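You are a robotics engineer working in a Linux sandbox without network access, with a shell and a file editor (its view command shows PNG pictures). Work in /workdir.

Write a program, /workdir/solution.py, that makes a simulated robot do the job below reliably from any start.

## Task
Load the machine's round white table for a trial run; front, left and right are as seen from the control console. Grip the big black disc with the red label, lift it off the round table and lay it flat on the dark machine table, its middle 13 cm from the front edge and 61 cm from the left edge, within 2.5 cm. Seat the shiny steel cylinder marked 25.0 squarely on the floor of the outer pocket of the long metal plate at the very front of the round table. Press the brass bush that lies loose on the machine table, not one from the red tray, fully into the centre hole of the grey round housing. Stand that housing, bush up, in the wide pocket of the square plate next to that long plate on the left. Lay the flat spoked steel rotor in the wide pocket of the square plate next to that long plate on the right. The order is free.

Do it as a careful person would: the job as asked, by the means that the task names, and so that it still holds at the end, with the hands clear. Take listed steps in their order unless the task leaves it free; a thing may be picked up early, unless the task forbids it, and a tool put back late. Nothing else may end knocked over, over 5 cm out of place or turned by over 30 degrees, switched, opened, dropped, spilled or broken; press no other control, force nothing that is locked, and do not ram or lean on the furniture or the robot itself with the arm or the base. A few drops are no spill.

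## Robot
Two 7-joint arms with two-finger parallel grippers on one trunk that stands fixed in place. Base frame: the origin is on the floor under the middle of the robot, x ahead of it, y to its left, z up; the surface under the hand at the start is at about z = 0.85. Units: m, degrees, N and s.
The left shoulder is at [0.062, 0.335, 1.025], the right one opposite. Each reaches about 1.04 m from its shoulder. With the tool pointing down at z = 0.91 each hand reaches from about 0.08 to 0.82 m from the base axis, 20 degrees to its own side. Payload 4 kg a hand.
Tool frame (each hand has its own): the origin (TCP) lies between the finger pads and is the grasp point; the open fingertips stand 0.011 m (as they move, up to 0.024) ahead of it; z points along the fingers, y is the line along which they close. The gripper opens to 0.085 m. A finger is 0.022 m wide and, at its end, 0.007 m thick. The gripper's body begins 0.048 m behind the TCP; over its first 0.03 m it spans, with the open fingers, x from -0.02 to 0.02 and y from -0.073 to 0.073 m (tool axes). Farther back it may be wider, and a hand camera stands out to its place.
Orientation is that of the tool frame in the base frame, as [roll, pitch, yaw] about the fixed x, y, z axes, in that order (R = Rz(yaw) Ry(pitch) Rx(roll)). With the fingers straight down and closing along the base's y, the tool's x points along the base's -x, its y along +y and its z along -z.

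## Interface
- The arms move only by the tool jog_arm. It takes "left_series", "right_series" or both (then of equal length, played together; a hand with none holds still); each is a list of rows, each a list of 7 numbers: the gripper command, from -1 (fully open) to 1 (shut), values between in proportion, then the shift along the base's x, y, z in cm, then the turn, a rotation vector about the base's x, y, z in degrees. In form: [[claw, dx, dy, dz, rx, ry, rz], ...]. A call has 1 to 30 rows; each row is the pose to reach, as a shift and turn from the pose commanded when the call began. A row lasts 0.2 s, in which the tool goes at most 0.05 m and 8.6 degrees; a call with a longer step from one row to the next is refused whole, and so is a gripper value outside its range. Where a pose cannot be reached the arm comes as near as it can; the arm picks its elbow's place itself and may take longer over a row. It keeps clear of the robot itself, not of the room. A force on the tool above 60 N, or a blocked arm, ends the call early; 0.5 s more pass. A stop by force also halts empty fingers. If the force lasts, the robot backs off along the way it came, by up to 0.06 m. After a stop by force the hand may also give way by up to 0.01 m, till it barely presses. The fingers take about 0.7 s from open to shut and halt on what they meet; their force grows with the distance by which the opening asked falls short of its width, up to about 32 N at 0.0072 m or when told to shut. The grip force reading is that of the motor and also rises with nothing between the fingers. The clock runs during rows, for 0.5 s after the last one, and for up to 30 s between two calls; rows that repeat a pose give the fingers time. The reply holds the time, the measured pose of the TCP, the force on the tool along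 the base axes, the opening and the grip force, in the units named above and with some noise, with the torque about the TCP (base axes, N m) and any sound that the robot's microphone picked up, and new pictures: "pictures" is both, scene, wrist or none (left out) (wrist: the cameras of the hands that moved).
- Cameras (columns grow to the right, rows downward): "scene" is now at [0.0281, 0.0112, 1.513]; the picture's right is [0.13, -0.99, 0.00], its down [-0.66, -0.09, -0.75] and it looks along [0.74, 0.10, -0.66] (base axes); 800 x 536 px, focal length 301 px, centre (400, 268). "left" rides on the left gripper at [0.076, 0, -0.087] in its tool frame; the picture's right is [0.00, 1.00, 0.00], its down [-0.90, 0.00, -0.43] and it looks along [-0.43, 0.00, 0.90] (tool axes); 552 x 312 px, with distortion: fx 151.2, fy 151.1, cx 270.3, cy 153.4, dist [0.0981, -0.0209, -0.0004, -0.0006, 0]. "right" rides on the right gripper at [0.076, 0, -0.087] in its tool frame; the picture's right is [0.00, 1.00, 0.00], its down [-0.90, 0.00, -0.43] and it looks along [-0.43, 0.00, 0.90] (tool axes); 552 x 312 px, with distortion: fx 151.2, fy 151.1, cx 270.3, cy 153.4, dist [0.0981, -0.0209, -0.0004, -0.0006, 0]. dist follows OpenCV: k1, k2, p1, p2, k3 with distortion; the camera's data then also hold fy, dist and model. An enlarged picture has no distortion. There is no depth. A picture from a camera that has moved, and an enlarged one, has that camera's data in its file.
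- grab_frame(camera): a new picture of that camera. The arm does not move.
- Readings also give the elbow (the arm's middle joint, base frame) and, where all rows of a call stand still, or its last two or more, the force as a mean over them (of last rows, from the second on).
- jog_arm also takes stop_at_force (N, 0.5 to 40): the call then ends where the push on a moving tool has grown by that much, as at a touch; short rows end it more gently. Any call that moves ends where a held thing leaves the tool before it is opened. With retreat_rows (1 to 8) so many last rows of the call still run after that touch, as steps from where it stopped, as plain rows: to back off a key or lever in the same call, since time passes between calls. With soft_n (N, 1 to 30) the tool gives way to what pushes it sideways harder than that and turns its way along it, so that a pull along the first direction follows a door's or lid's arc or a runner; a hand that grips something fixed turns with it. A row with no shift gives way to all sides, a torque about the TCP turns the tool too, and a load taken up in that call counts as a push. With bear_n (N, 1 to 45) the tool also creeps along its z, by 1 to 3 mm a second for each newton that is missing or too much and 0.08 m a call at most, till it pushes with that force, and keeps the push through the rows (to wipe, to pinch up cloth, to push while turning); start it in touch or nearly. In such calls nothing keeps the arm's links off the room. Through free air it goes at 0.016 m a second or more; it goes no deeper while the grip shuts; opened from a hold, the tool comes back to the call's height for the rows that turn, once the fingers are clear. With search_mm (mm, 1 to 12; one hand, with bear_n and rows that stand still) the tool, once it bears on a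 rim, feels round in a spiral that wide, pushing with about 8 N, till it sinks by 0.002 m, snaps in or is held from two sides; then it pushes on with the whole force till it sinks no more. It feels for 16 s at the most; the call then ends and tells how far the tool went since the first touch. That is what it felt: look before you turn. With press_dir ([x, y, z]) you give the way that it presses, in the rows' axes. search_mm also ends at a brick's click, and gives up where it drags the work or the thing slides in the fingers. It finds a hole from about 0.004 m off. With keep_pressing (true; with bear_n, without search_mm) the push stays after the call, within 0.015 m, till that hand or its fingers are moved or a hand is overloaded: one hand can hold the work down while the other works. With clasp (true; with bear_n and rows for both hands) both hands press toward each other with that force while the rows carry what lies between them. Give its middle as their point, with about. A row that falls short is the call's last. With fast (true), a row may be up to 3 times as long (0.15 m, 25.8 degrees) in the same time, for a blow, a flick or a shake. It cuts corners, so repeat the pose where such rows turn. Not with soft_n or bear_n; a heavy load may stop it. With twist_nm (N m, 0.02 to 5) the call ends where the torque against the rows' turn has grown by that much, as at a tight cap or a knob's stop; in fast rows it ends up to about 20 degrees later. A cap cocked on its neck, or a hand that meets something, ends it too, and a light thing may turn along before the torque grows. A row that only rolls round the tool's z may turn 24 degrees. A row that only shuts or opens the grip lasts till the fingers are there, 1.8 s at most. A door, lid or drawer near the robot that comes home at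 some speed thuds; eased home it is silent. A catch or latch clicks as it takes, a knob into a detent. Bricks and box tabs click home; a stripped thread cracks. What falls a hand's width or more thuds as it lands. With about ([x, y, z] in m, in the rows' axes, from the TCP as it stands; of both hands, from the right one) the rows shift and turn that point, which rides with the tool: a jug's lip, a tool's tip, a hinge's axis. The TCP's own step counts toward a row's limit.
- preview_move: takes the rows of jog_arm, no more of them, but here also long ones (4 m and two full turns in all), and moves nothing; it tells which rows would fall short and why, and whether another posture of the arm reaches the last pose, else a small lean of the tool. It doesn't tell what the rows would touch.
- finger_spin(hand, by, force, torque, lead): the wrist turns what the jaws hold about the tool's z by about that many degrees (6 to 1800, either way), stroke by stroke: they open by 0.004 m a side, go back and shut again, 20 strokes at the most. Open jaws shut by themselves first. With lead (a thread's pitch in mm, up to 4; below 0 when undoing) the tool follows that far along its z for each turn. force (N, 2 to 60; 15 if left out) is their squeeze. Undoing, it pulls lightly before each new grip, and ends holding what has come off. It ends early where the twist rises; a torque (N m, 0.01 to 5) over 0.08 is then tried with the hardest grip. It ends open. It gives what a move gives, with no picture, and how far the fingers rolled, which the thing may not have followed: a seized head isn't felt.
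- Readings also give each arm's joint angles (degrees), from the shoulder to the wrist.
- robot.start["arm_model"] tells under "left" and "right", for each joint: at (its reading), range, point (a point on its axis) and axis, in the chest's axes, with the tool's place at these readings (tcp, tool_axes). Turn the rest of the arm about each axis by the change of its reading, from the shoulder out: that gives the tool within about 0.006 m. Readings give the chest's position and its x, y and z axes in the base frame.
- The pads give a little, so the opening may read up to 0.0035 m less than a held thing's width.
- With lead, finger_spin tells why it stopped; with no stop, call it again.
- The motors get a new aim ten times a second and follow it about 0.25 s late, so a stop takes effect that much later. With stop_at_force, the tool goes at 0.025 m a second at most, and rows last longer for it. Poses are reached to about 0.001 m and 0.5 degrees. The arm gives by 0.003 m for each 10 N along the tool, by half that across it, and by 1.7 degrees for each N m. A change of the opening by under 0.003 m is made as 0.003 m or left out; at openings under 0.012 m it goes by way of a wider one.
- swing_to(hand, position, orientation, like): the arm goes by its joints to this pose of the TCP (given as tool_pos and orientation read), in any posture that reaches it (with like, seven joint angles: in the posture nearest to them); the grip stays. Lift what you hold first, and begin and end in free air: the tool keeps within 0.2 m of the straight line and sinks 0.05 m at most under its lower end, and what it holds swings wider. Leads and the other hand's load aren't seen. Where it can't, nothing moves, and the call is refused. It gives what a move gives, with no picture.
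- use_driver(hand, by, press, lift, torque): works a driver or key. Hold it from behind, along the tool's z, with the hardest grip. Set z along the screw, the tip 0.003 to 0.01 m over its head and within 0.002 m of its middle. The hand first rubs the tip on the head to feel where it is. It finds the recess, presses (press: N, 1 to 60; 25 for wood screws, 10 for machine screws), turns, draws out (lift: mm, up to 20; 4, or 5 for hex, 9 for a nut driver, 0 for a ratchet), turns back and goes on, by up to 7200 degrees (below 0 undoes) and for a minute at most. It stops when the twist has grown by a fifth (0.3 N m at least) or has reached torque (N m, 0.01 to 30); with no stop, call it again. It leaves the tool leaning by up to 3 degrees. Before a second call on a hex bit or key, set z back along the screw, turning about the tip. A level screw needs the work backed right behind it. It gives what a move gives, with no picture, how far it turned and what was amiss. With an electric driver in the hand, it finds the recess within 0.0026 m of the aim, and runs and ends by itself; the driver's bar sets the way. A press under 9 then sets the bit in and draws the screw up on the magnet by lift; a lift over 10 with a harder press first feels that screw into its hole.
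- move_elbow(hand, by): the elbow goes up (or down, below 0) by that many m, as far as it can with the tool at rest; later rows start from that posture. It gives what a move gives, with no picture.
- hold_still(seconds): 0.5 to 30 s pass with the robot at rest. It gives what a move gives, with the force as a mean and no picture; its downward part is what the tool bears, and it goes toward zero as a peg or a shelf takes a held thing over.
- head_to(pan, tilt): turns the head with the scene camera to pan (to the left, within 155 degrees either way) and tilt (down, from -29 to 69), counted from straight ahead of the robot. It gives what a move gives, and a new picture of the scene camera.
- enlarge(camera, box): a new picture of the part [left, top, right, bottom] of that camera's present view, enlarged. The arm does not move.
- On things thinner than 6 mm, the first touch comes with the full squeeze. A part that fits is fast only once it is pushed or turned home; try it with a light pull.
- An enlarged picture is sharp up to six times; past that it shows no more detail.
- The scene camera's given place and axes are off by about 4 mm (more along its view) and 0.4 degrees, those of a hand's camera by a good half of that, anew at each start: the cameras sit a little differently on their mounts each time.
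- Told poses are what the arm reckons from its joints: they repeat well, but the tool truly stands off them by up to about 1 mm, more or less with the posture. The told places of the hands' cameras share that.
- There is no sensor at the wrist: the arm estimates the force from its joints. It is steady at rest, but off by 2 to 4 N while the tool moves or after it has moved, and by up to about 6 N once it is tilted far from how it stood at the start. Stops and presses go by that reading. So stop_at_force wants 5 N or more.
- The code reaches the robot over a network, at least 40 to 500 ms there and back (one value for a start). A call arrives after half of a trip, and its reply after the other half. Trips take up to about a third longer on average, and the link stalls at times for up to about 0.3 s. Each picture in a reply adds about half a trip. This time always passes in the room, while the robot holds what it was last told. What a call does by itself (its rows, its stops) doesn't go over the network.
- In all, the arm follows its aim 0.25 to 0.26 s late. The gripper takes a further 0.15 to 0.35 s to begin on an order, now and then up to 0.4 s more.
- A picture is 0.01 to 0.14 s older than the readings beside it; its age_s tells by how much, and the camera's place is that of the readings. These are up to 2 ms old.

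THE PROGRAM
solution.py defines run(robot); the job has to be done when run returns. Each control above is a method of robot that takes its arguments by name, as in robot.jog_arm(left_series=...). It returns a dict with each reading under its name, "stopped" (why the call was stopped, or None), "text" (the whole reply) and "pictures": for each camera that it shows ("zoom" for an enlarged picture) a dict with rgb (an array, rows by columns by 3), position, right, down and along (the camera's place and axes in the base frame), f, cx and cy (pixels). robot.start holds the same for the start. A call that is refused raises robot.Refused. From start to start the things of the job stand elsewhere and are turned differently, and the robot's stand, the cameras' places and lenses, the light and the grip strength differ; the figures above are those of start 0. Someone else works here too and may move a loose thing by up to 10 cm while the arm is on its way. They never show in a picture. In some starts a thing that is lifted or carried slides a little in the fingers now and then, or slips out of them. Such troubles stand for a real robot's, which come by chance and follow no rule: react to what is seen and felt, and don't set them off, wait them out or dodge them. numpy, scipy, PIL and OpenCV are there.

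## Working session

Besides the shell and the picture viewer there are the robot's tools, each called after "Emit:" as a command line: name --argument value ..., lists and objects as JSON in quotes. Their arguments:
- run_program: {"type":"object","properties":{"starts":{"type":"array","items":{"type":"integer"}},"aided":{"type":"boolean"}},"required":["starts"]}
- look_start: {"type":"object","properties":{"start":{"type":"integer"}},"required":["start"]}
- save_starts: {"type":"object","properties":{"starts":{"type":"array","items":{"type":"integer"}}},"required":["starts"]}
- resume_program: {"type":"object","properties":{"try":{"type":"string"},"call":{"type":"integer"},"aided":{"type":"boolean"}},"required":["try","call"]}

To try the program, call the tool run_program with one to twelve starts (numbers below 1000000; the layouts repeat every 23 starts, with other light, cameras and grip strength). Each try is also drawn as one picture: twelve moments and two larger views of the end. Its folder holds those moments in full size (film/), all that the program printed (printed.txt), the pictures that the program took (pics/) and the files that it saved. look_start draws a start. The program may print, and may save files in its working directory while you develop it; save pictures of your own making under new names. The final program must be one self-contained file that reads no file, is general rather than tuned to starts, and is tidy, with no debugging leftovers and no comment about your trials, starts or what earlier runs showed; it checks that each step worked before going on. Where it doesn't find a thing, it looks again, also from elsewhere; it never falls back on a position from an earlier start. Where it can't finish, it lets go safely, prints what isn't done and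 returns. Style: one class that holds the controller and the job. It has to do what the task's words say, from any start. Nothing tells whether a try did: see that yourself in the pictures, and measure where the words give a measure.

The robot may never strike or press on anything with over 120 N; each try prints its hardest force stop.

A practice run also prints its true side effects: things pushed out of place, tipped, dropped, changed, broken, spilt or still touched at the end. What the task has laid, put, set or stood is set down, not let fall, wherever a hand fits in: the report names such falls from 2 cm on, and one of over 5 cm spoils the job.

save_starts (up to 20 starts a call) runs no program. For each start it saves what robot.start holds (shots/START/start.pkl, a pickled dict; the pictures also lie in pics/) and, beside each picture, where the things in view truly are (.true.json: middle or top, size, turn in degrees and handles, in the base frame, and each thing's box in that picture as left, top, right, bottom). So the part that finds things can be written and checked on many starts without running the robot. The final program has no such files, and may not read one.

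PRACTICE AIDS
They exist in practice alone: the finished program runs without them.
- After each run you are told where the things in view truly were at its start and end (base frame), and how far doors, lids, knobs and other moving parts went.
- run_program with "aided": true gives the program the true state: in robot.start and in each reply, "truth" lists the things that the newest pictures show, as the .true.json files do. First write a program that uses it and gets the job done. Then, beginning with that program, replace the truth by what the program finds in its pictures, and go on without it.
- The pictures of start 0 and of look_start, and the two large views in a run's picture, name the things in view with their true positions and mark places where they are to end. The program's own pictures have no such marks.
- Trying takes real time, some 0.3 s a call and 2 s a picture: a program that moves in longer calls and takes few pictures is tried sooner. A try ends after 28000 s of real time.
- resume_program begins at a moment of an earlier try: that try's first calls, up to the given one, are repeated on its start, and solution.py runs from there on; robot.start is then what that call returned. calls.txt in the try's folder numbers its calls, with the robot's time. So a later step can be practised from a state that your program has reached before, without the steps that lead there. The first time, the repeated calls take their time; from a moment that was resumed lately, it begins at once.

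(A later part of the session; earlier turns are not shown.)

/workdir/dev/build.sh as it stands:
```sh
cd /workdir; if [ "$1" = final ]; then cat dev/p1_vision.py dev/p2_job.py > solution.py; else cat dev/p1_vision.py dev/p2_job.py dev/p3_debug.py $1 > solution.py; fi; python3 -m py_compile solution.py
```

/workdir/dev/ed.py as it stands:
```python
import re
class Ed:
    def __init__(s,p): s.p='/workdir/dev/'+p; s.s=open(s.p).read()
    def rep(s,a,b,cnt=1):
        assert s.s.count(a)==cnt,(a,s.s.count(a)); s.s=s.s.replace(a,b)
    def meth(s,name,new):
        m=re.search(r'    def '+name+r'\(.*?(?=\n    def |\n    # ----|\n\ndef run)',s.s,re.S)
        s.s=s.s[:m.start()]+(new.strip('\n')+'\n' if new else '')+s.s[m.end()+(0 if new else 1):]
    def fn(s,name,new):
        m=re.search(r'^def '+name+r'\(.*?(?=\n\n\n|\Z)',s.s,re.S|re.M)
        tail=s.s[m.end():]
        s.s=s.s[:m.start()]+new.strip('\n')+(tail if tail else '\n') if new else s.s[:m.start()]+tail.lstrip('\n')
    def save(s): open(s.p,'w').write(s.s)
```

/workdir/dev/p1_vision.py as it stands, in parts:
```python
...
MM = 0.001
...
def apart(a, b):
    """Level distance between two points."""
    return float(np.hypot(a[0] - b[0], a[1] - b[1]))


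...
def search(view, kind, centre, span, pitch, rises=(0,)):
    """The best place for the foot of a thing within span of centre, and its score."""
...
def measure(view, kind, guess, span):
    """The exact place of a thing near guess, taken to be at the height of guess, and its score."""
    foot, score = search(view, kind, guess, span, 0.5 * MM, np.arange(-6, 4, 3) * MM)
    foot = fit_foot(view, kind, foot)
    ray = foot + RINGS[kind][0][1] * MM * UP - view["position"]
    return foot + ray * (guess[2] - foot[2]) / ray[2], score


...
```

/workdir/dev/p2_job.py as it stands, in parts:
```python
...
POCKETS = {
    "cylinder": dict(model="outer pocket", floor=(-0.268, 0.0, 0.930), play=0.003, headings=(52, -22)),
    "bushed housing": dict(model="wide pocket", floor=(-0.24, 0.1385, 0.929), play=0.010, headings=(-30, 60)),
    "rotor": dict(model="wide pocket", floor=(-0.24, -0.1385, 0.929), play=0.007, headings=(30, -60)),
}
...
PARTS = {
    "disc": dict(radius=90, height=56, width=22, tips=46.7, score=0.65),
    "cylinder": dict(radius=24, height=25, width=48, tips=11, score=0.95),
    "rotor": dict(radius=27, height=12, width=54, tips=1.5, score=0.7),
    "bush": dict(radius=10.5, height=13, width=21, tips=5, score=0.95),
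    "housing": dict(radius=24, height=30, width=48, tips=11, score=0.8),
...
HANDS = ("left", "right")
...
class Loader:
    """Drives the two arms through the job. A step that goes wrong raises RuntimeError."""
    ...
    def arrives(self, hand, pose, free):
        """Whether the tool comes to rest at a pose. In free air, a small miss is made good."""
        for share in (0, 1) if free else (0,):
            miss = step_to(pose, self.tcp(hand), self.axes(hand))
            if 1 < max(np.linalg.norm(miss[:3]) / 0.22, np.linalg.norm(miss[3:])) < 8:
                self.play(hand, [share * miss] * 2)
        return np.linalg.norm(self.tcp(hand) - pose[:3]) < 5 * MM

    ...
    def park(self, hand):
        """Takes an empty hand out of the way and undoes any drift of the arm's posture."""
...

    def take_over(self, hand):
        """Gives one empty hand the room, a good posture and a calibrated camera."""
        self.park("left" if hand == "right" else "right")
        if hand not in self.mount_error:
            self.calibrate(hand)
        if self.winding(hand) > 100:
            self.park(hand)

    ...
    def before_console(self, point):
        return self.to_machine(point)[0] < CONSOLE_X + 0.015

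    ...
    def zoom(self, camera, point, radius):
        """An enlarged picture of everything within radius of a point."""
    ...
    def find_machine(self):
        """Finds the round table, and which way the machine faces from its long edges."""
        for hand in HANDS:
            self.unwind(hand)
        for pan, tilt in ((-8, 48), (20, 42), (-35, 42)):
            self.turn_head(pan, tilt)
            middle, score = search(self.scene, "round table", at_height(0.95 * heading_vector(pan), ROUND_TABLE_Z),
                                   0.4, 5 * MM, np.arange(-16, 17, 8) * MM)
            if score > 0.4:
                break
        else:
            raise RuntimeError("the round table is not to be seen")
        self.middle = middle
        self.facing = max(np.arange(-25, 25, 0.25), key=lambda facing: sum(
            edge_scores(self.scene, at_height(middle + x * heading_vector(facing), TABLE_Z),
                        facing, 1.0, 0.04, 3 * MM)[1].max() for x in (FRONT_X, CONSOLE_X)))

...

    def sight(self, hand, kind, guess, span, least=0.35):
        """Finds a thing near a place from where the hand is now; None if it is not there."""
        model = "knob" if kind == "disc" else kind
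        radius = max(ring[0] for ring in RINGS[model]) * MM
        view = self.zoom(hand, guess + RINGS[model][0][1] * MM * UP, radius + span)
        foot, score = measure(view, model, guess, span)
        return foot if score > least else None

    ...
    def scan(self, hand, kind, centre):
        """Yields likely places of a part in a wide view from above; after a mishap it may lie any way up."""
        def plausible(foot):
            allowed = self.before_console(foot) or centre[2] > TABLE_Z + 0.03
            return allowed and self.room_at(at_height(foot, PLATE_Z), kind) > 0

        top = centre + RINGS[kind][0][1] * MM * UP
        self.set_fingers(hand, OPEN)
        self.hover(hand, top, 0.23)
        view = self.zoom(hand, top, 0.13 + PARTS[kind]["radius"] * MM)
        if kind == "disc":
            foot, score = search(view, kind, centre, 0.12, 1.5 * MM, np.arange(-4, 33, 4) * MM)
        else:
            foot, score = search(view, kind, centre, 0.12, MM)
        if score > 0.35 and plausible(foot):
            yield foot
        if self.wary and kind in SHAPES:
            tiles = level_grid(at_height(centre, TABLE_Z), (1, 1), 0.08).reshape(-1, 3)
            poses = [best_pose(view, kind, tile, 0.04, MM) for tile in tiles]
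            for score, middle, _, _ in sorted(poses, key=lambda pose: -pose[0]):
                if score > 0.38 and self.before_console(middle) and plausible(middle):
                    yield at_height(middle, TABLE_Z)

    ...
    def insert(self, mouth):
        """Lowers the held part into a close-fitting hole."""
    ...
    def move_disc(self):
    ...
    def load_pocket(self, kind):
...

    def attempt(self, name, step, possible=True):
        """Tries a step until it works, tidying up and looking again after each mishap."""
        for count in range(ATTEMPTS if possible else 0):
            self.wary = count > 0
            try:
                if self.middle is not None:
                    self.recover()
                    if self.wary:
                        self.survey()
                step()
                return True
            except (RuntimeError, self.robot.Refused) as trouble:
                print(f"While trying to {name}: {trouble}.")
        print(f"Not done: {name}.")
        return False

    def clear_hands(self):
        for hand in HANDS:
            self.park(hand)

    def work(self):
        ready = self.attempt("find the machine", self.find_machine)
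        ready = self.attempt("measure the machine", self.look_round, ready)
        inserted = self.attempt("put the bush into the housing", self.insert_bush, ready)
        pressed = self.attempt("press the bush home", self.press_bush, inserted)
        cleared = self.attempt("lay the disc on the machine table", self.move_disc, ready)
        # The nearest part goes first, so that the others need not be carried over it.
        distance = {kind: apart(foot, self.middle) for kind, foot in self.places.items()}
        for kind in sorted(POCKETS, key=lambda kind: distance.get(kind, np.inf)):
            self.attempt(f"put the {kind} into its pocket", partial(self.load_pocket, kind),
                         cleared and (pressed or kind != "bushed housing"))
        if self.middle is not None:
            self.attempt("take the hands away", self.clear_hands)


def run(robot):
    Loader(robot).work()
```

```bash
cd /workdir/dev; cat > e1.py <<'E'
from ed import Ed
e=Ed('p1_vision.py')
e.rep("0.5 * MM, np.arange(-6, 4, 3) * MM)",'0.5 * MM, np.arange(-6, 16 if kind == "knob" else 4, 3) * MM)',1)
e.save()
e=Ed('p2_job.py')
e.rep('''            if 1 < max(np.linalg.norm(miss[:3]) / 0.22, np.linalg.norm(miss[3:])) < 8:
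''','''            shift, turn = np.linalg.norm(miss.reshape(2, 3), axis=1)
            if (shift > 0.22 or turn > 1) and shift < 2.5 and turn < 8:
''',1)
e.rep('''        if score > 0.35 and plausible(foot):
''','''        if score > (0.28 if kind == "disc" and self.before_console(foot) else 0.35) and plausible(foot):
''',1)
e.rep('''        for hand in HANDS:
            self.park(hand)
        finds = []
''','''        self.clear_hands()
        finds = []
''',1)
e.rep('''    def clear_hands(self):
        for hand in HANDS:
            self.park(hand)

''','',1)
e.rep('''    def take_over(self, hand):
''','''    def clear_hands(self):
        for hand in HANDS:
            self.park(hand)

    def take_over(self, hand):
''',1)
e.rep('''    def sight(self, hand, kind''','''    def shows_at_goal(self, kind):
        """Whether the scene camera shows a part where it is to end."""
        goal = self.goals[kind]
        view = self.zoom("scene", goal, PARTS[kind]["radius"] * MM + 0.06)
        return search(view, kind, goal, 0.015, (2 if kind == "disc" else 1) * MM)[1] > 0.65 * PARTS[kind]["score"]

    def sight(self, hand, kind''',1)
e.rep('''    def attempt(self, name''','''    def look_over(self, kinds):
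        """Takes the hands away and puts back any of the placed parts that has been moved since."""
        for _ in range(2):
            for kind in kinds:
                self.clear_hands()
                if self.shows_at_goal(kind):
                    continue
                if kind == "disc":
                    self.move_disc()
                else:
                    self.load_pocket(kind)

    def attempt(self, name''',1)
e.meth('work','''    def work(self):
        ready = self.attempt("find the machine", self.find_machine)
        ready = self.attempt("measure the machine", self.look_round, ready)
        inserted = self.attempt("put the bush into the housing", self.insert_bush, ready)
        pressed = self.attempt("press the bush home", self.press_bush, inserted)
        placed = ["disc"] if self.attempt("lay the disc on the machine table", self.move_disc, ready) else []
        # The nearest part goes first, so that the others need not be carried over it.
        distance = {kind: apart(foot, self.middle) for kind, foot in self.places.items()}
        for kind in sorted(POCKETS, key=lambda kind: distance.get(kind, np.inf)):
            if self.attempt(f"put the {kind} into its pocket", partial(self.load_pocket, kind),
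                            "disc" in placed and (pressed or kind != "bushed housing")):
                placed.insert(0, kind)
        if placed:
            self.attempt("check that all is still in place", partial(self.look_over, placed))
        if self.middle is not None:
            self.attempt("take the hands away", self.clear_hands)
''')
e.save()
E
python3 e1.py; cd ..; sh dev/build.sh; tail -30 dev/p2_job.py | tail -8
```

```text
        if placed:
            self.attempt("check that all is still in place", partial(self.look_over, placed))
        if self.middle is not None:
            self.attempt("take the hands away", self.clear_hands)


def run(robot):
    Loader(robot).work()
```

Emit:
resume_program --try "021_start44" --call 1 --aided true

```text
start 44: the program crashed; ended at 23 s after 8 calls; force stops 0; side effects: none; picture: runs/022_start44/film.png
truly, at the start (base frame, m): disc middle [0.73, -0.085, 0.967], turned -90.0 degrees; machine table front top [0.348, -0.09, 0.85], turned -90.0 degrees; setting master middle [0.415, -0.093, 0.862], turned -5.0 degrees; first housing nest top [0.682, -0.05, 0.93], turned 180.0 degrees; tall housing middle [0.341, -0.041, 0.865], turned -161.0 degrees; sixth wide nest top [0.71, 0.089, 0.929], turned 150.0 degrees; rotor middle [0.338, -0.523, 0.856], turned -50.0 degrees; first wide nest top [0.71, -0.188, 0.929], turned -150.0 degrees; index button middle [0.556, -0.25, 0.911], slid to -0.0 (shut 0.0, open 0.005); brass bush middle [0.4, -0.19, 0.856], turned -90.0 degrees; ram button middle [0.556, -0.305, 0.911], slid to -0.0 (shut 0.0, open 0.005); gauge button middle [0.556, -0.36, 0.911], slid to -0.0 (shut 0.0, open 0.005); cycle button middle [0.556, -0.415, 0.911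], slid to -0.0 (shut 0.0, open 0.005); reset button middle [0.556, -0.47, 0.911], slid to -0.0 (shut 0.0, open 0.005); emergency stop middle [0.556, -0.535, 0.932], slid to 0.0 (shut 0.0, open 0.008); housing middle [0.816, 0.182, 0.943], turned -52.0 degrees
truly, at the end (base frame, m): disc middle [0.73, -0.085, 0.967], turned -90.0 degrees; machine table front top [0.348, -0.09, 0.85], turned -90.0 degrees; setting master middle [0.415, -0.093, 0.862], turned -5.0 degrees; first housing nest top [0.682, -0.05, 0.93], turned 180.0 degrees; tall housing middle [0.341, -0.041, 0.865], turned -161.0 degrees; sixth wide nest top [0.71, 0.089, 0.929], turned 150.0 degrees; rotor middle [0.338, -0.523, 0.856], turned -50.0 degrees; first wide nest top [0.71, -0.188, 0.929], turned -150.0 degrees; brass bush middle [0.4, -0.19, 0.856], turned -90.0 degrees; emergency stop middle [0.556, -0.535, 0.932], slid to 0.0 (shut 0.0, open 0.008); lamp switch middle [0.556, -0.61, 0.916], turned to 90.0 degrees (shut 0.0, open 90.0); reset button middle [0.556, -0.47, 0.911], slid to -0.0 (shut 0.0, open 0.005); index button middle [0.556, -0.25, 0.911], slid to -0.0 (shut 0.0, open 0.005); cycle button middle [0.556, -0.415, 0.911], slid to -0.0 (shut 0.0, open 0.005); near box flap middle [0.691, -0.611, 0.969], turned to 158.1 degrees (shut 0.0, open 175.0); gauge button middle [0.556, -0.36, 0.911], slid to -0.0 (shut 0.0, open 0.005)
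truly, parts that move: index button slides from 0 (shut) to 5 (open) mm: -0 at the start, -0 to -0 on the way, -0 at the end; ram button slides from 0 (shut) to 5 (open) mm: -0 at the start, -0 to -0 on the way, -0 at the end; gauge button slides from 0 (shut) to 5 (open) mm: -0 at the start, -0 to -0 on the way, -0 at the end; cycle button slides from 0 (shut) to 5 (open) mm: -0 at the start, -0 to -0 on the way, -0 at the end; reset button slides from 0 (shut) to 5 (open) mm: -0 at the start, -0 to -0 on the way, -0 at the end; emergency stop slides from 0 (shut) to 8 (open) mm: 0 at the start, 0 to 0 on the way, 0 at the end; lamp switch turns from 0 (shut) to 90 (open) degrees: 90 at the start, 90 to 90 on the way, 90 at the end; near box flap turns from 0 (shut) to 175 (open) degrees: 158.1 at the start, 158.1 to 158.1 on the way, 158.1 at the end
Traceback (most recent call last):
  File "solution.py", line 1262, in run
    try: _run(_Proxy(robot))
         ~~~~^^^^^^^^^^^^^^^
  File "solution.py", line 1201, in run
    Loader(robot).work()
    ~~~~~~~~~~~~~~~~~~^^
  File "solution.py", line 1184, in work
    ready = self.attempt("measure the machine", self.look_round, ready)
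  File "solution.py", line 1175, in attempt
    step()
    ~~~~^^
  File "solution.py", line 1221, in g
    try: r = f(*a, **k)
             ~^^^^^^^^^
  File "solution.py", line 1035, in look_round
    self.take_over("left")
    ~~~~~~~~~~~~~~^^^^^^^^
  File "solution.py", line 576, in take_over
    self.calibrate(hand)
    ~~~~~~~~~~~~~~^^^^^^
  File "solution.py", line 1221, in g
    try: r = f(*a, **k)
             ~^^^^^^^^^
  File "solution.py", line 800, in calibrate
    foot = self.locate(hand, "housing")
  File "solution.py", line 1221, in g
    try: r = f(*a, **k)
             ~^^^^^^^^^
  File "solution.py", line 791, in locate
    foot = self.inspect(hand, kind, guess)
  File "solution.py", line 1221, in g
    try: r = f(*a, **k)
             ~^^^^^^^^^
  File "solution.py", line 741, in inspect
    foot = self.sight(hand, kind, guess, 0.03, least)
  File "solution.py", line 1221, in g
    try: r = f(*a, **k)
             ~^^^^^^^^^
  File "solution.py", line 732, in sight
    view = self.zoom(hand, guess + RINGS[model][0][1] * MM * UP, radius + span)
  File "solution.py", line 664, in zoom
    view = dict(self.robot.start["pictures"][camera], axes=axes @ CAMERA_AXES,
                ~~~~~~~~~~~~~~~~~~~~~~~~~~~~^^^^^^^^
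KeyError: 'left'
```

```bash
cd /workdir; cat > dev/extra.py <<'E'

_lo = Loader.look_over
def _look_over(s, kinds):
    if not getattr(s, '_did', 0):
        s._did = 1; g = s.goals['disc']; s.goals['disc'] = g + [-0.03, -0.06, 0]
        s.attempt('harness', s.move_disc); s.goals['disc'] = g; s.places['disc'] = g; s.wary = False
    _lo(s, kinds)
Loader.look_over = _look_over
E
sh dev/build.sh dev/extra.py
```

```text
(no output)
```

Emit:
run_program --starts '[44,61,75]' --aided true

```text
start 44: the program ran to its end; ended at 647 s after 347 calls; force stops 0; side effects: none; picture: runs/023_start44/film.png
truly, at the start (base frame, m): disc middle [0.73, -0.085, 0.967], turned -90.0 degrees; machine table front top [0.348, -0.09, 0.85], turned -90.0 degrees; setting master middle [0.415, -0.093, 0.862], turned -5.0 degrees; first housing nest top [0.682, -0.05, 0.93], turned 180.0 degrees; tall housing middle [0.341, -0.041, 0.865], turned -161.0 degrees; sixth wide nest top [0.71, 0.089, 0.929], turned 150.0 degrees; rotor middle [0.338, -0.523, 0.856], turned -50.0 degrees; first wide nest top [0.71, -0.188, 0.929], turned -150.0 degrees; index button middle [0.556, -0.25, 0.911], slid to -0.0 (shut 0.0, open 0.005); brass bush middle [0.4, -0.19, 0.856], turned -90.0 degrees; ram button middle [0.556, -0.305, 0.911], slid to -0.0 (shut 0.0, open 0.005); gauge button middle [0.556, -0.36, 0.911], slid to -0.0 (shut 0.0, open 0.005); cycle button middle [0.556, -0.415, 0.911], slid to -0.0 (shut 0.0, open 0.005); reset button middle [0.556, -0.47, 0.911], slid to -0.0 (shut 0.0, open 0.005); emergency stop middle [0.556, -0.535, 0.932], slid to 0.0 (shut 0.0, open 0.008); housing middle [0.816, 0.182, 0.943], turned -52.0 degrees
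truly, at the end (base frame, m): disc middle [0.351, 0.212, 0.878], turned -94.0 degrees; machine table front top [0.348, -0.09, 0.85], turned -90.0 degrees; setting master middle [0.682, -0.05, 0.942], turned -7.0 degrees; first housing nest top [0.682, -0.05, 0.93], turned 180.0 degrees; tall housing middle [0.711, 0.088, 0.944], turned -164.0 degrees; sixth wide nest top [0.71, 0.089, 0.929], turned 150.0 degrees; rotor middle [0.71, -0.188, 0.935], turned -16.0 degrees; first wide nest top [0.71, -0.188, 0.929], turned -150.0 degrees; emergency stop middle [0.556, -0.535, 0.932], slid to 0.0 (shut 0.0, open 0.008); lamp switch middle [0.556, -0.61, 0.916], turned to 90.0 degrees (shut 0.0, open 90.0); brass bush middle [0.518, 0.549, 0.86], turned -90.0 degrees; housing middle [0.535, 0.634, 0.867], turned -6.0 degrees; reset button middle [0.556, -0.47, 0.911], slid to -0.0 (shut 0.0, open 0.005); brass bush middle [0.518, 0.515, 0.86], turned -90.0 degrees; housing middle [0.535, 0.695, 0.867], turned -43.0 degrees; brass bush middle [0.518, 0.481, 0.86], turned -90.0 degrees
truly, parts that move: index button slides from 0 (shut) to 5 (open) mm: -0 at the start, -0 to -0 on the way, -0 at the end; ram button slides from 0 (shut) to 5 (open) mm: -0 at the start, -0 to -0 on the way, -0 at the end; gauge button slides from 0 (shut) to 5 (open) mm: -0 at the start, -0 to -0 on the way, -0 at the end; cycle button slides from 0 (shut) to 5 (open) mm: -0 at the start, -0 to -0 on the way, -0 at the end; reset button slides from 0 (shut) to 5 (open) mm: -0 at the start, -0 to -0 on the way, -0 at the end; emergency stop slides from 0 (shut) to 8 (open) mm: 0 at the start, 0 to 0 on the way, 0 at the end; lamp switch turns from 0 (shut) to 90 (open) degrees: 90 at the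 start, 90 to 90 on the way, 90 at the end; near box flap turns from 0 (shut) to 175 (open) degrees: 158.1 at the start, 158.1 to 158.1 on the way, 158.1 at the end
While trying to put the rotor into its pocket: the rotor slipped out of the fingers.
While trying to harness: the disc slipped out of the fingers.
While trying to check that all is still in place: the disc slipped out of the fingers.

start 61: the program ran to its end; ended at 574 s after 264 calls; force stops 0; side effects: none; picture: runs/023_start61/film.png
truly, at the start (base frame, m): disc middle [0.73, -0.085, 0.967], turned -90.0 degrees; machine table front top [0.348, -0.09, 0.85], turned -90.0 degrees; setting master middle [0.395, -0.102, 0.862], turned 120.0 degrees; first housing nest top [0.682, -0.05, 0.93], turned 180.0 degrees; tall housing middle [0.322, -0.064, 0.865], turned 168.0 degrees; sixth wide nest top [0.71, 0.088, 0.929], turned 150.0 degrees; rotor middle [0.4, -0.448, 0.856], turned 5.0 degrees; first wide nest top [0.71, -0.189, 0.929], turned -150.0 degrees; ram button middle [0.556, -0.305, 0.911], slid to -0.0 (shut 0.0, open 0.005); index button middle [0.556, -0.25, 0.911], slid to -0.0 (shut 0.0, open 0.005); brass bush middle [0.4, -0.19, 0.856], turned -90.0 degrees; gauge button middle [0.556, -0.36, 0.911], slid to -0.0 (shut 0.0, open 0.005); cycle button middle [0.556, -0.415, 0.911], slid to -0.0 (shut 0.0, open 0.005); reset button middle [0.556, -0.47, 0.911], slid to -0.0 (shut 0.0, open 0.005); emergency stop middle [0.556, -0.535, 0.932], slid to 0.0 (shut 0.0, open 0.008); housing middle [0.816, 0.182, 0.943], turned -52.0 degrees
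truly, at the end (base frame, m): disc middle [0.351, 0.209, 0.878], turned -91.0 degrees; machine table front top [0.348, -0.09, 0.85], turned -90.0 degrees; setting master middle [0.682, -0.05, 0.942], turned 119.0 degrees; first housing nest top [0.682, -0.05, 0.93], turned 180.0 degrees; tall housing middle [0.71, 0.088, 0.944], turned 158.0 degrees; sixth wide nest top [0.71, 0.088, 0.929], turned 150.0 degrees; rotor middle [0.711, -0.189, 0.935], turned 37.0 degrees; first wide nest top [0.71, -0.189, 0.929], turned -150.0 degrees; emergency stop middle [0.556, -0.535, 0.932], slid to 0.0 (shut 0.0, open 0.008); lamp switch middle [0.556, -0.61, 0.916], turned to 90.0 degrees (shut 0.0, open 90.0); brass bush middle [0.518, 0.549, 0.86], turned -90.0 degrees; housing middle [0.535, 0.634, 0.867], turned -6.0 degrees; reset button middle [0.556, -0.47, 0.911], slid to -0.0 (shut 0.0, open 0.005); brass bush middle [0.518, 0.515, 0.86], turned -90.0 degrees; housing middle [0.535, 0.695, 0.867], turned -43.0 degrees; brass bush middle [0.518, 0.481, 0.86], turned -90.0 degrees
truly, parts that move: ram button slides from 0 (shut) to 5 (open) mm: -0 at the start, -0 to -0 on the way, -0 at the end; index button slides from 0 (shut) to 5 (open) mm: -0 at the start, -0 to -0 on the way, -0 at the end; gauge button slides from 0 (shut) to 5 (open) mm: -0 at the start, -0 to -0 on the way, -0 at the end; cycle button slides from 0 (shut) to 5 (open) mm: -0 at the start, -0 to -0 on the way, -0 at the end; reset button slides from 0 (shut) to 5 (open) mm: -0 at the start, -0 to -0 on the way, -0 at the end; emergency stop slides from 0 (shut) to 8 (open) mm: 0 at the start, 0 to 0 on the way, 0 at the end; lamp switch turns from 0 (shut) to 90 (open) degrees: 90 at the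 start, 90 to 90 on the way, 90 at the end; near box flap turns from 0 (shut) to 175 (open) degrees: 158.1 at the start, 158.1 to 158.1 on the way, 158.1 at the end

start 75: the program ran to its end; ended at 573 s after 302 calls; force stops 0; side effects: none; picture: runs/023_start75/film.png
truly, at the start (base frame, m): disc middle [0.73, -0.085, 0.967], turned -90.0 degrees; machine table front top [0.348, -0.09, 0.85], turned -90.0 degrees; setting master middle [0.257, -0.2, 0.862], turned -101.0 degrees; first housing nest top [0.682, -0.05, 0.93], turned 180.0 degrees; tall housing middle [0.432, -0.047, 0.865], turned -114.0 degrees; sixth wide nest top [0.71, 0.088, 0.929], turned 150.0 degrees; rotor middle [0.455, -0.438, 0.856], turned 152.0 degrees; first wide nest top [0.71, -0.189, 0.929], turned -150.0 degrees; brass bush middle [0.4, -0.19, 0.856], turned -90.0 degrees; index button middle [0.556, -0.25, 0.911], slid to -0.0 (shut 0.0, open 0.005); ram button middle [0.556, -0.305, 0.911], slid to -0.0 (shut 0.0, open 0.005); gauge button middle [0.556, -0.36, 0.911], slid to -0.0 (shut 0.0, open 0.005)
truly, at the end (base frame, m): disc middle [0.352, 0.207, 0.878], turned -95.0 degrees; machine table front top [0.348, -0.09, 0.85], turned -90.0 degrees; setting master middle [0.682, -0.05, 0.942], turned -85.0 degrees; first housing nest top [0.682, -0.05, 0.93], turned 180.0 degrees; tall housing middle [0.709, 0.089, 0.944], turned -114.0 degrees; sixth wide nest top [0.71, 0.088, 0.929], turned 150.0 degrees; rotor middle [0.711, -0.189, 0.935], turned 176.0 degrees; first wide nest top [0.71, -0.189, 0.929], turned -150.0 degrees; emergency stop middle [0.556, -0.535, 0.932], slid to 0.0 (shut 0.0, open 0.008); lamp switch middle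 [0.556, -0.61, 0.916], turned to 90.0 degrees (shut 0.0, open 90.0); brass bush middle [0.518, 0.549, 0.86], turned -90.0 degrees; housing middle [0.535, 0.634, 0.867], turned -6.0 degrees; reset button middle [0.556, -0.47, 0.911], slid to -0.0 (shut 0.0, open 0.005); brass bush middle [0.518, 0.515, 0.86], turned -90.0 degrees; housing middle [0.535, 0.695, 0.867], turned -43.0 degrees; brass bush middle [0.518, 0.481, 0.86], turned -90.0 degrees
truly, parts that move: index button slides from 0 (shut) to 5 (open) mm: -0 at the start, -0 to -0 on the way, -0 at the end; ram button slides from 0 (shut) to 5 (open) mm: -0 at the start, -0 to -0 on the way, -0 at the end; gauge button slides from 0 (shut) to 5 (open) mm: -0 at the start, -0 to -0 on the way, -0 at the end; emergency stop slides from 0 (shut) to 8 (open) mm: 0 at the start, 0 to 0 on the way, 0 at the end; lamp switch turns from 0 (shut) to 90 (open) degrees: 90 at the start, 90 to 90 on the way, 90 at the end; reset button slides from 0 (shut) to 5 (open) mm: -0 at the start, -0 to -0 on the way, -0 at the end; cycle button slides from 0 (shut) to 5 (open) mm: -0 at the start, -0 to -0 on the way, -0 at the end; near box flap turns from 0 (shut) to 175 (open) degrees: 158.1 at the start, 158.1 to 158.1 on the way, 158.1 at the end
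While trying to put the rotor into its pocket: the rotor slipped out of the fingers.
While trying to put the cylinder into its pocket: the cylinder is no longer in its place.
```

```bash
cd /workdir; for r in runs/023_*; do echo $r; sed -n '/> look_over/,$p' $r/log.txt | grep "0.015 -> \|= seated\|> move_disc" | sed 's/^ *//' | cut -c1-110; done; grep -n "TRUE disc\|> move_disc\|> look_over" runs/023_start44/log.txt | sed 's/  */ /g' | cut -c1-60 | tr '\n' ';'
```

```text
runs/023_start44
= search rotor [708.9 -188.0 929.0] 0.015 -> ([705.9 -190.0 929.0],0.4354)
= seated rotor -> True
= search bushed housing [710.8 89.0 929.0] 0.015 -> ([714.8 85.0 929.0],0.5471)
= search cylinder [681.0 -49.4 930.0] 0.015 -> ([685.0 -53.4 930.0],0.7074)
= search disc [350.9 211.4 850.0] 0.015 -> ([366.9 199.4 850.0],0.1189)
> move_disc 
= search rotor [708.9 -188.0 929.0] 0.015 -> ([705.9 -190.0 929.0],0.4359)
= seated rotor -> True
= search bushed housing [710.8 89.0 929.0] 0.015 -> ([715.8 85.0 929.0],0.5444)
= search cylinder [681.0 -49.4 930.0] 0.015 -> ([685.0 -53.4 930.0],0.7091)
= search disc [350.9 211.4 850.0] 0.015 -> ([366.9 199.4 850.0],0.117)
> move_disc 
= search rotor [708.9 -188.0 929.0] 0.015 -> ([705.9 -190.0 929.0],0.435)
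= seated rotor -> True
= search bushed housing [710.8 89.0 929.0] 0.015 -> ([715.8 85.0 929.0],0.5469)
= search cylinder [681.0 -49.4 930.0] 0.015 -> ([685.0 -53.4 930.0],0.7099)
= search disc [350.9 211.4 850.0] 0.015 -> ([354.9 211.4 850.0],0.7208)
runs/023_start61
= search rotor [709.9 -189.2 929.0] 0.015 -> ([706.9 -188.2 929.0],0.4427)
= seated rotor -> True
= search bushed housing [709.5 89.3 929.0] 0.015 -> ([711.5 84.3 929.0],0.5618)
= search cylinder [682.0 -50.8 930.0] 0.015 -> ([683.0 -51.8 930.0],0.6496)
= search disc [350.6 208.2 850.0] 0.015 -> ([364.6 198.2 850.0],0.1288)
> move_disc 
= search rotor [709.9 -189.2 929.0] 0.015 -> ([706.9 -188.2 929.0],0.4433)
= seated rotor -> True
= search bushed housing [709.5 89.3 929.0] 0.015 -> ([711.5 84.3 929.0],0.5616)
= search cylinder [682.0 -50.8 930.0] 0.015 -> ([683.0 -51.8 930.0],0.6485)
= search disc [350.6 208.2 850.0] 0.015 -> ([356.6 204.2 850.0],0.6964)
runs/023_start75
= search cylinder [682.8 -49.5 930.0] 0.015 -> ([678.8 -51.5 930.0],0.8172)
= search rotor [710.9 -188.2 929.0] 0.015 -> ([700.9 -187.2 929.0],0.4502)
= seated rotor -> True
= search bushed housing [710.4 88.7 929.0] 0.015 -> ([707.4 87.7 929.0],0.5716)
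= search disc [351.9 207.3 850.0] 0.015 -> ([365.9 195.3 850.0],0.1285)
> move_disc 
= search cylinder [682.8 -49.5 930.0] 0.015 -> ([678.8 -51.5 930.0],0.8135)
= search rotor [710.9 -188.2 929.0] 0.015 -> ([700.9 -187.2 929.0],0.4517)
= seated rotor -> True
= search bushed housing [710.4 88.7 929.0] 0.015 -> ([707.4 87.7 929.0],0.5651)
= search disc [351.9 207.3 850.0] 0.015 -> ([351.9 207.3 850.0],0.7077)
1: TRUE disc [0.73, -0.085, 0.967] 0 [0.939, 0.995];241:> move_disc ;293: TRUE disc [0.73, -0.084, 0.978] 0 [0.95, 1.007];297: TRUE disc [0.392, 0.182, 0.957] 0 [0.929, 0.986];299: TRUE disc [0.351, 0.212, 0.909] 0 [0.88, 0.937];301: TRUE disc [0.351, 0.211, 0.888] 0 [0.86, 0.916];303: TRUE disc [0.351, 0.212, 0.878] 0 [0.85, 0.906];646:> move_disc ;690: TRUE disc [0.351, 0.212, 0.89] 0 [0.861, 0.918];694: TRUE disc [0.349, 0.217, 0.878] 0 [0.85, 0.906];712:> move_disc ;753: TRUE disc [0.349, 0.218, 0.878] 0 [0.85, 0.906];755: TRUE disc [0.35, 0.218, 0.89] 0 [0.861, 0.918];759: TRUE disc [0.322, 0.152, 0.912] 0 [0.884, 0.94];761: TRUE disc [0.322, 0.152, 0.891] 0 [0.863, 0.919];763: TRUE disc [0.321, 0.152, 0.878] 0 [0.85, 0.906];766: TRUE disc [0.322, 0.152, 0.878] 0 [0.85, 0.906];782:> look_over (rotor,bushed housing,cylinder,disc);818: > move_disc ;859: TRUE disc [0.322, 0.152, 0.889] 0 [0.861, 0.917];863: TRUE disc [0.322, 0.152, 0.878] 0 [0.85, 0.906];882:> look_over (rotor,bushed housing,cylinder,disc);916: > move_disc ;956: TRUE disc [0.322, 0.153, 0.878] 0 [0.85, 0.906];958: TRUE disc [0.322, 0.153, 0.889] 0 [0.861, 0.918];962: TRUE disc [0.351, 0.211, 0.912] 0 [0.883, 0.94];964: TRUE disc [0.351, 0.212, 0.89] 0 [0.861, 0.919];966: TRUE disc [0.351, 0.212, 0.878] 0 [0.85, 0.906];
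```

```bash
cd /workdir/dev; cat > e1.py <<'E'
from ed import Ed
e=Ed('p2_job.py')
e.rep('[1] > 0.65 * PARTS[kind]["score"]','[1] > 0.5 * PARTS[kind]["score"]',1)
e.rep('except (RuntimeError, self.robot.Refused) as trouble:','except (RuntimeError, ValueError, self.robot.Refused) as trouble:',1)
e.save()
E
python3 e1.py; cd ..; sh dev/build.sh
```

```text
(no output)
```

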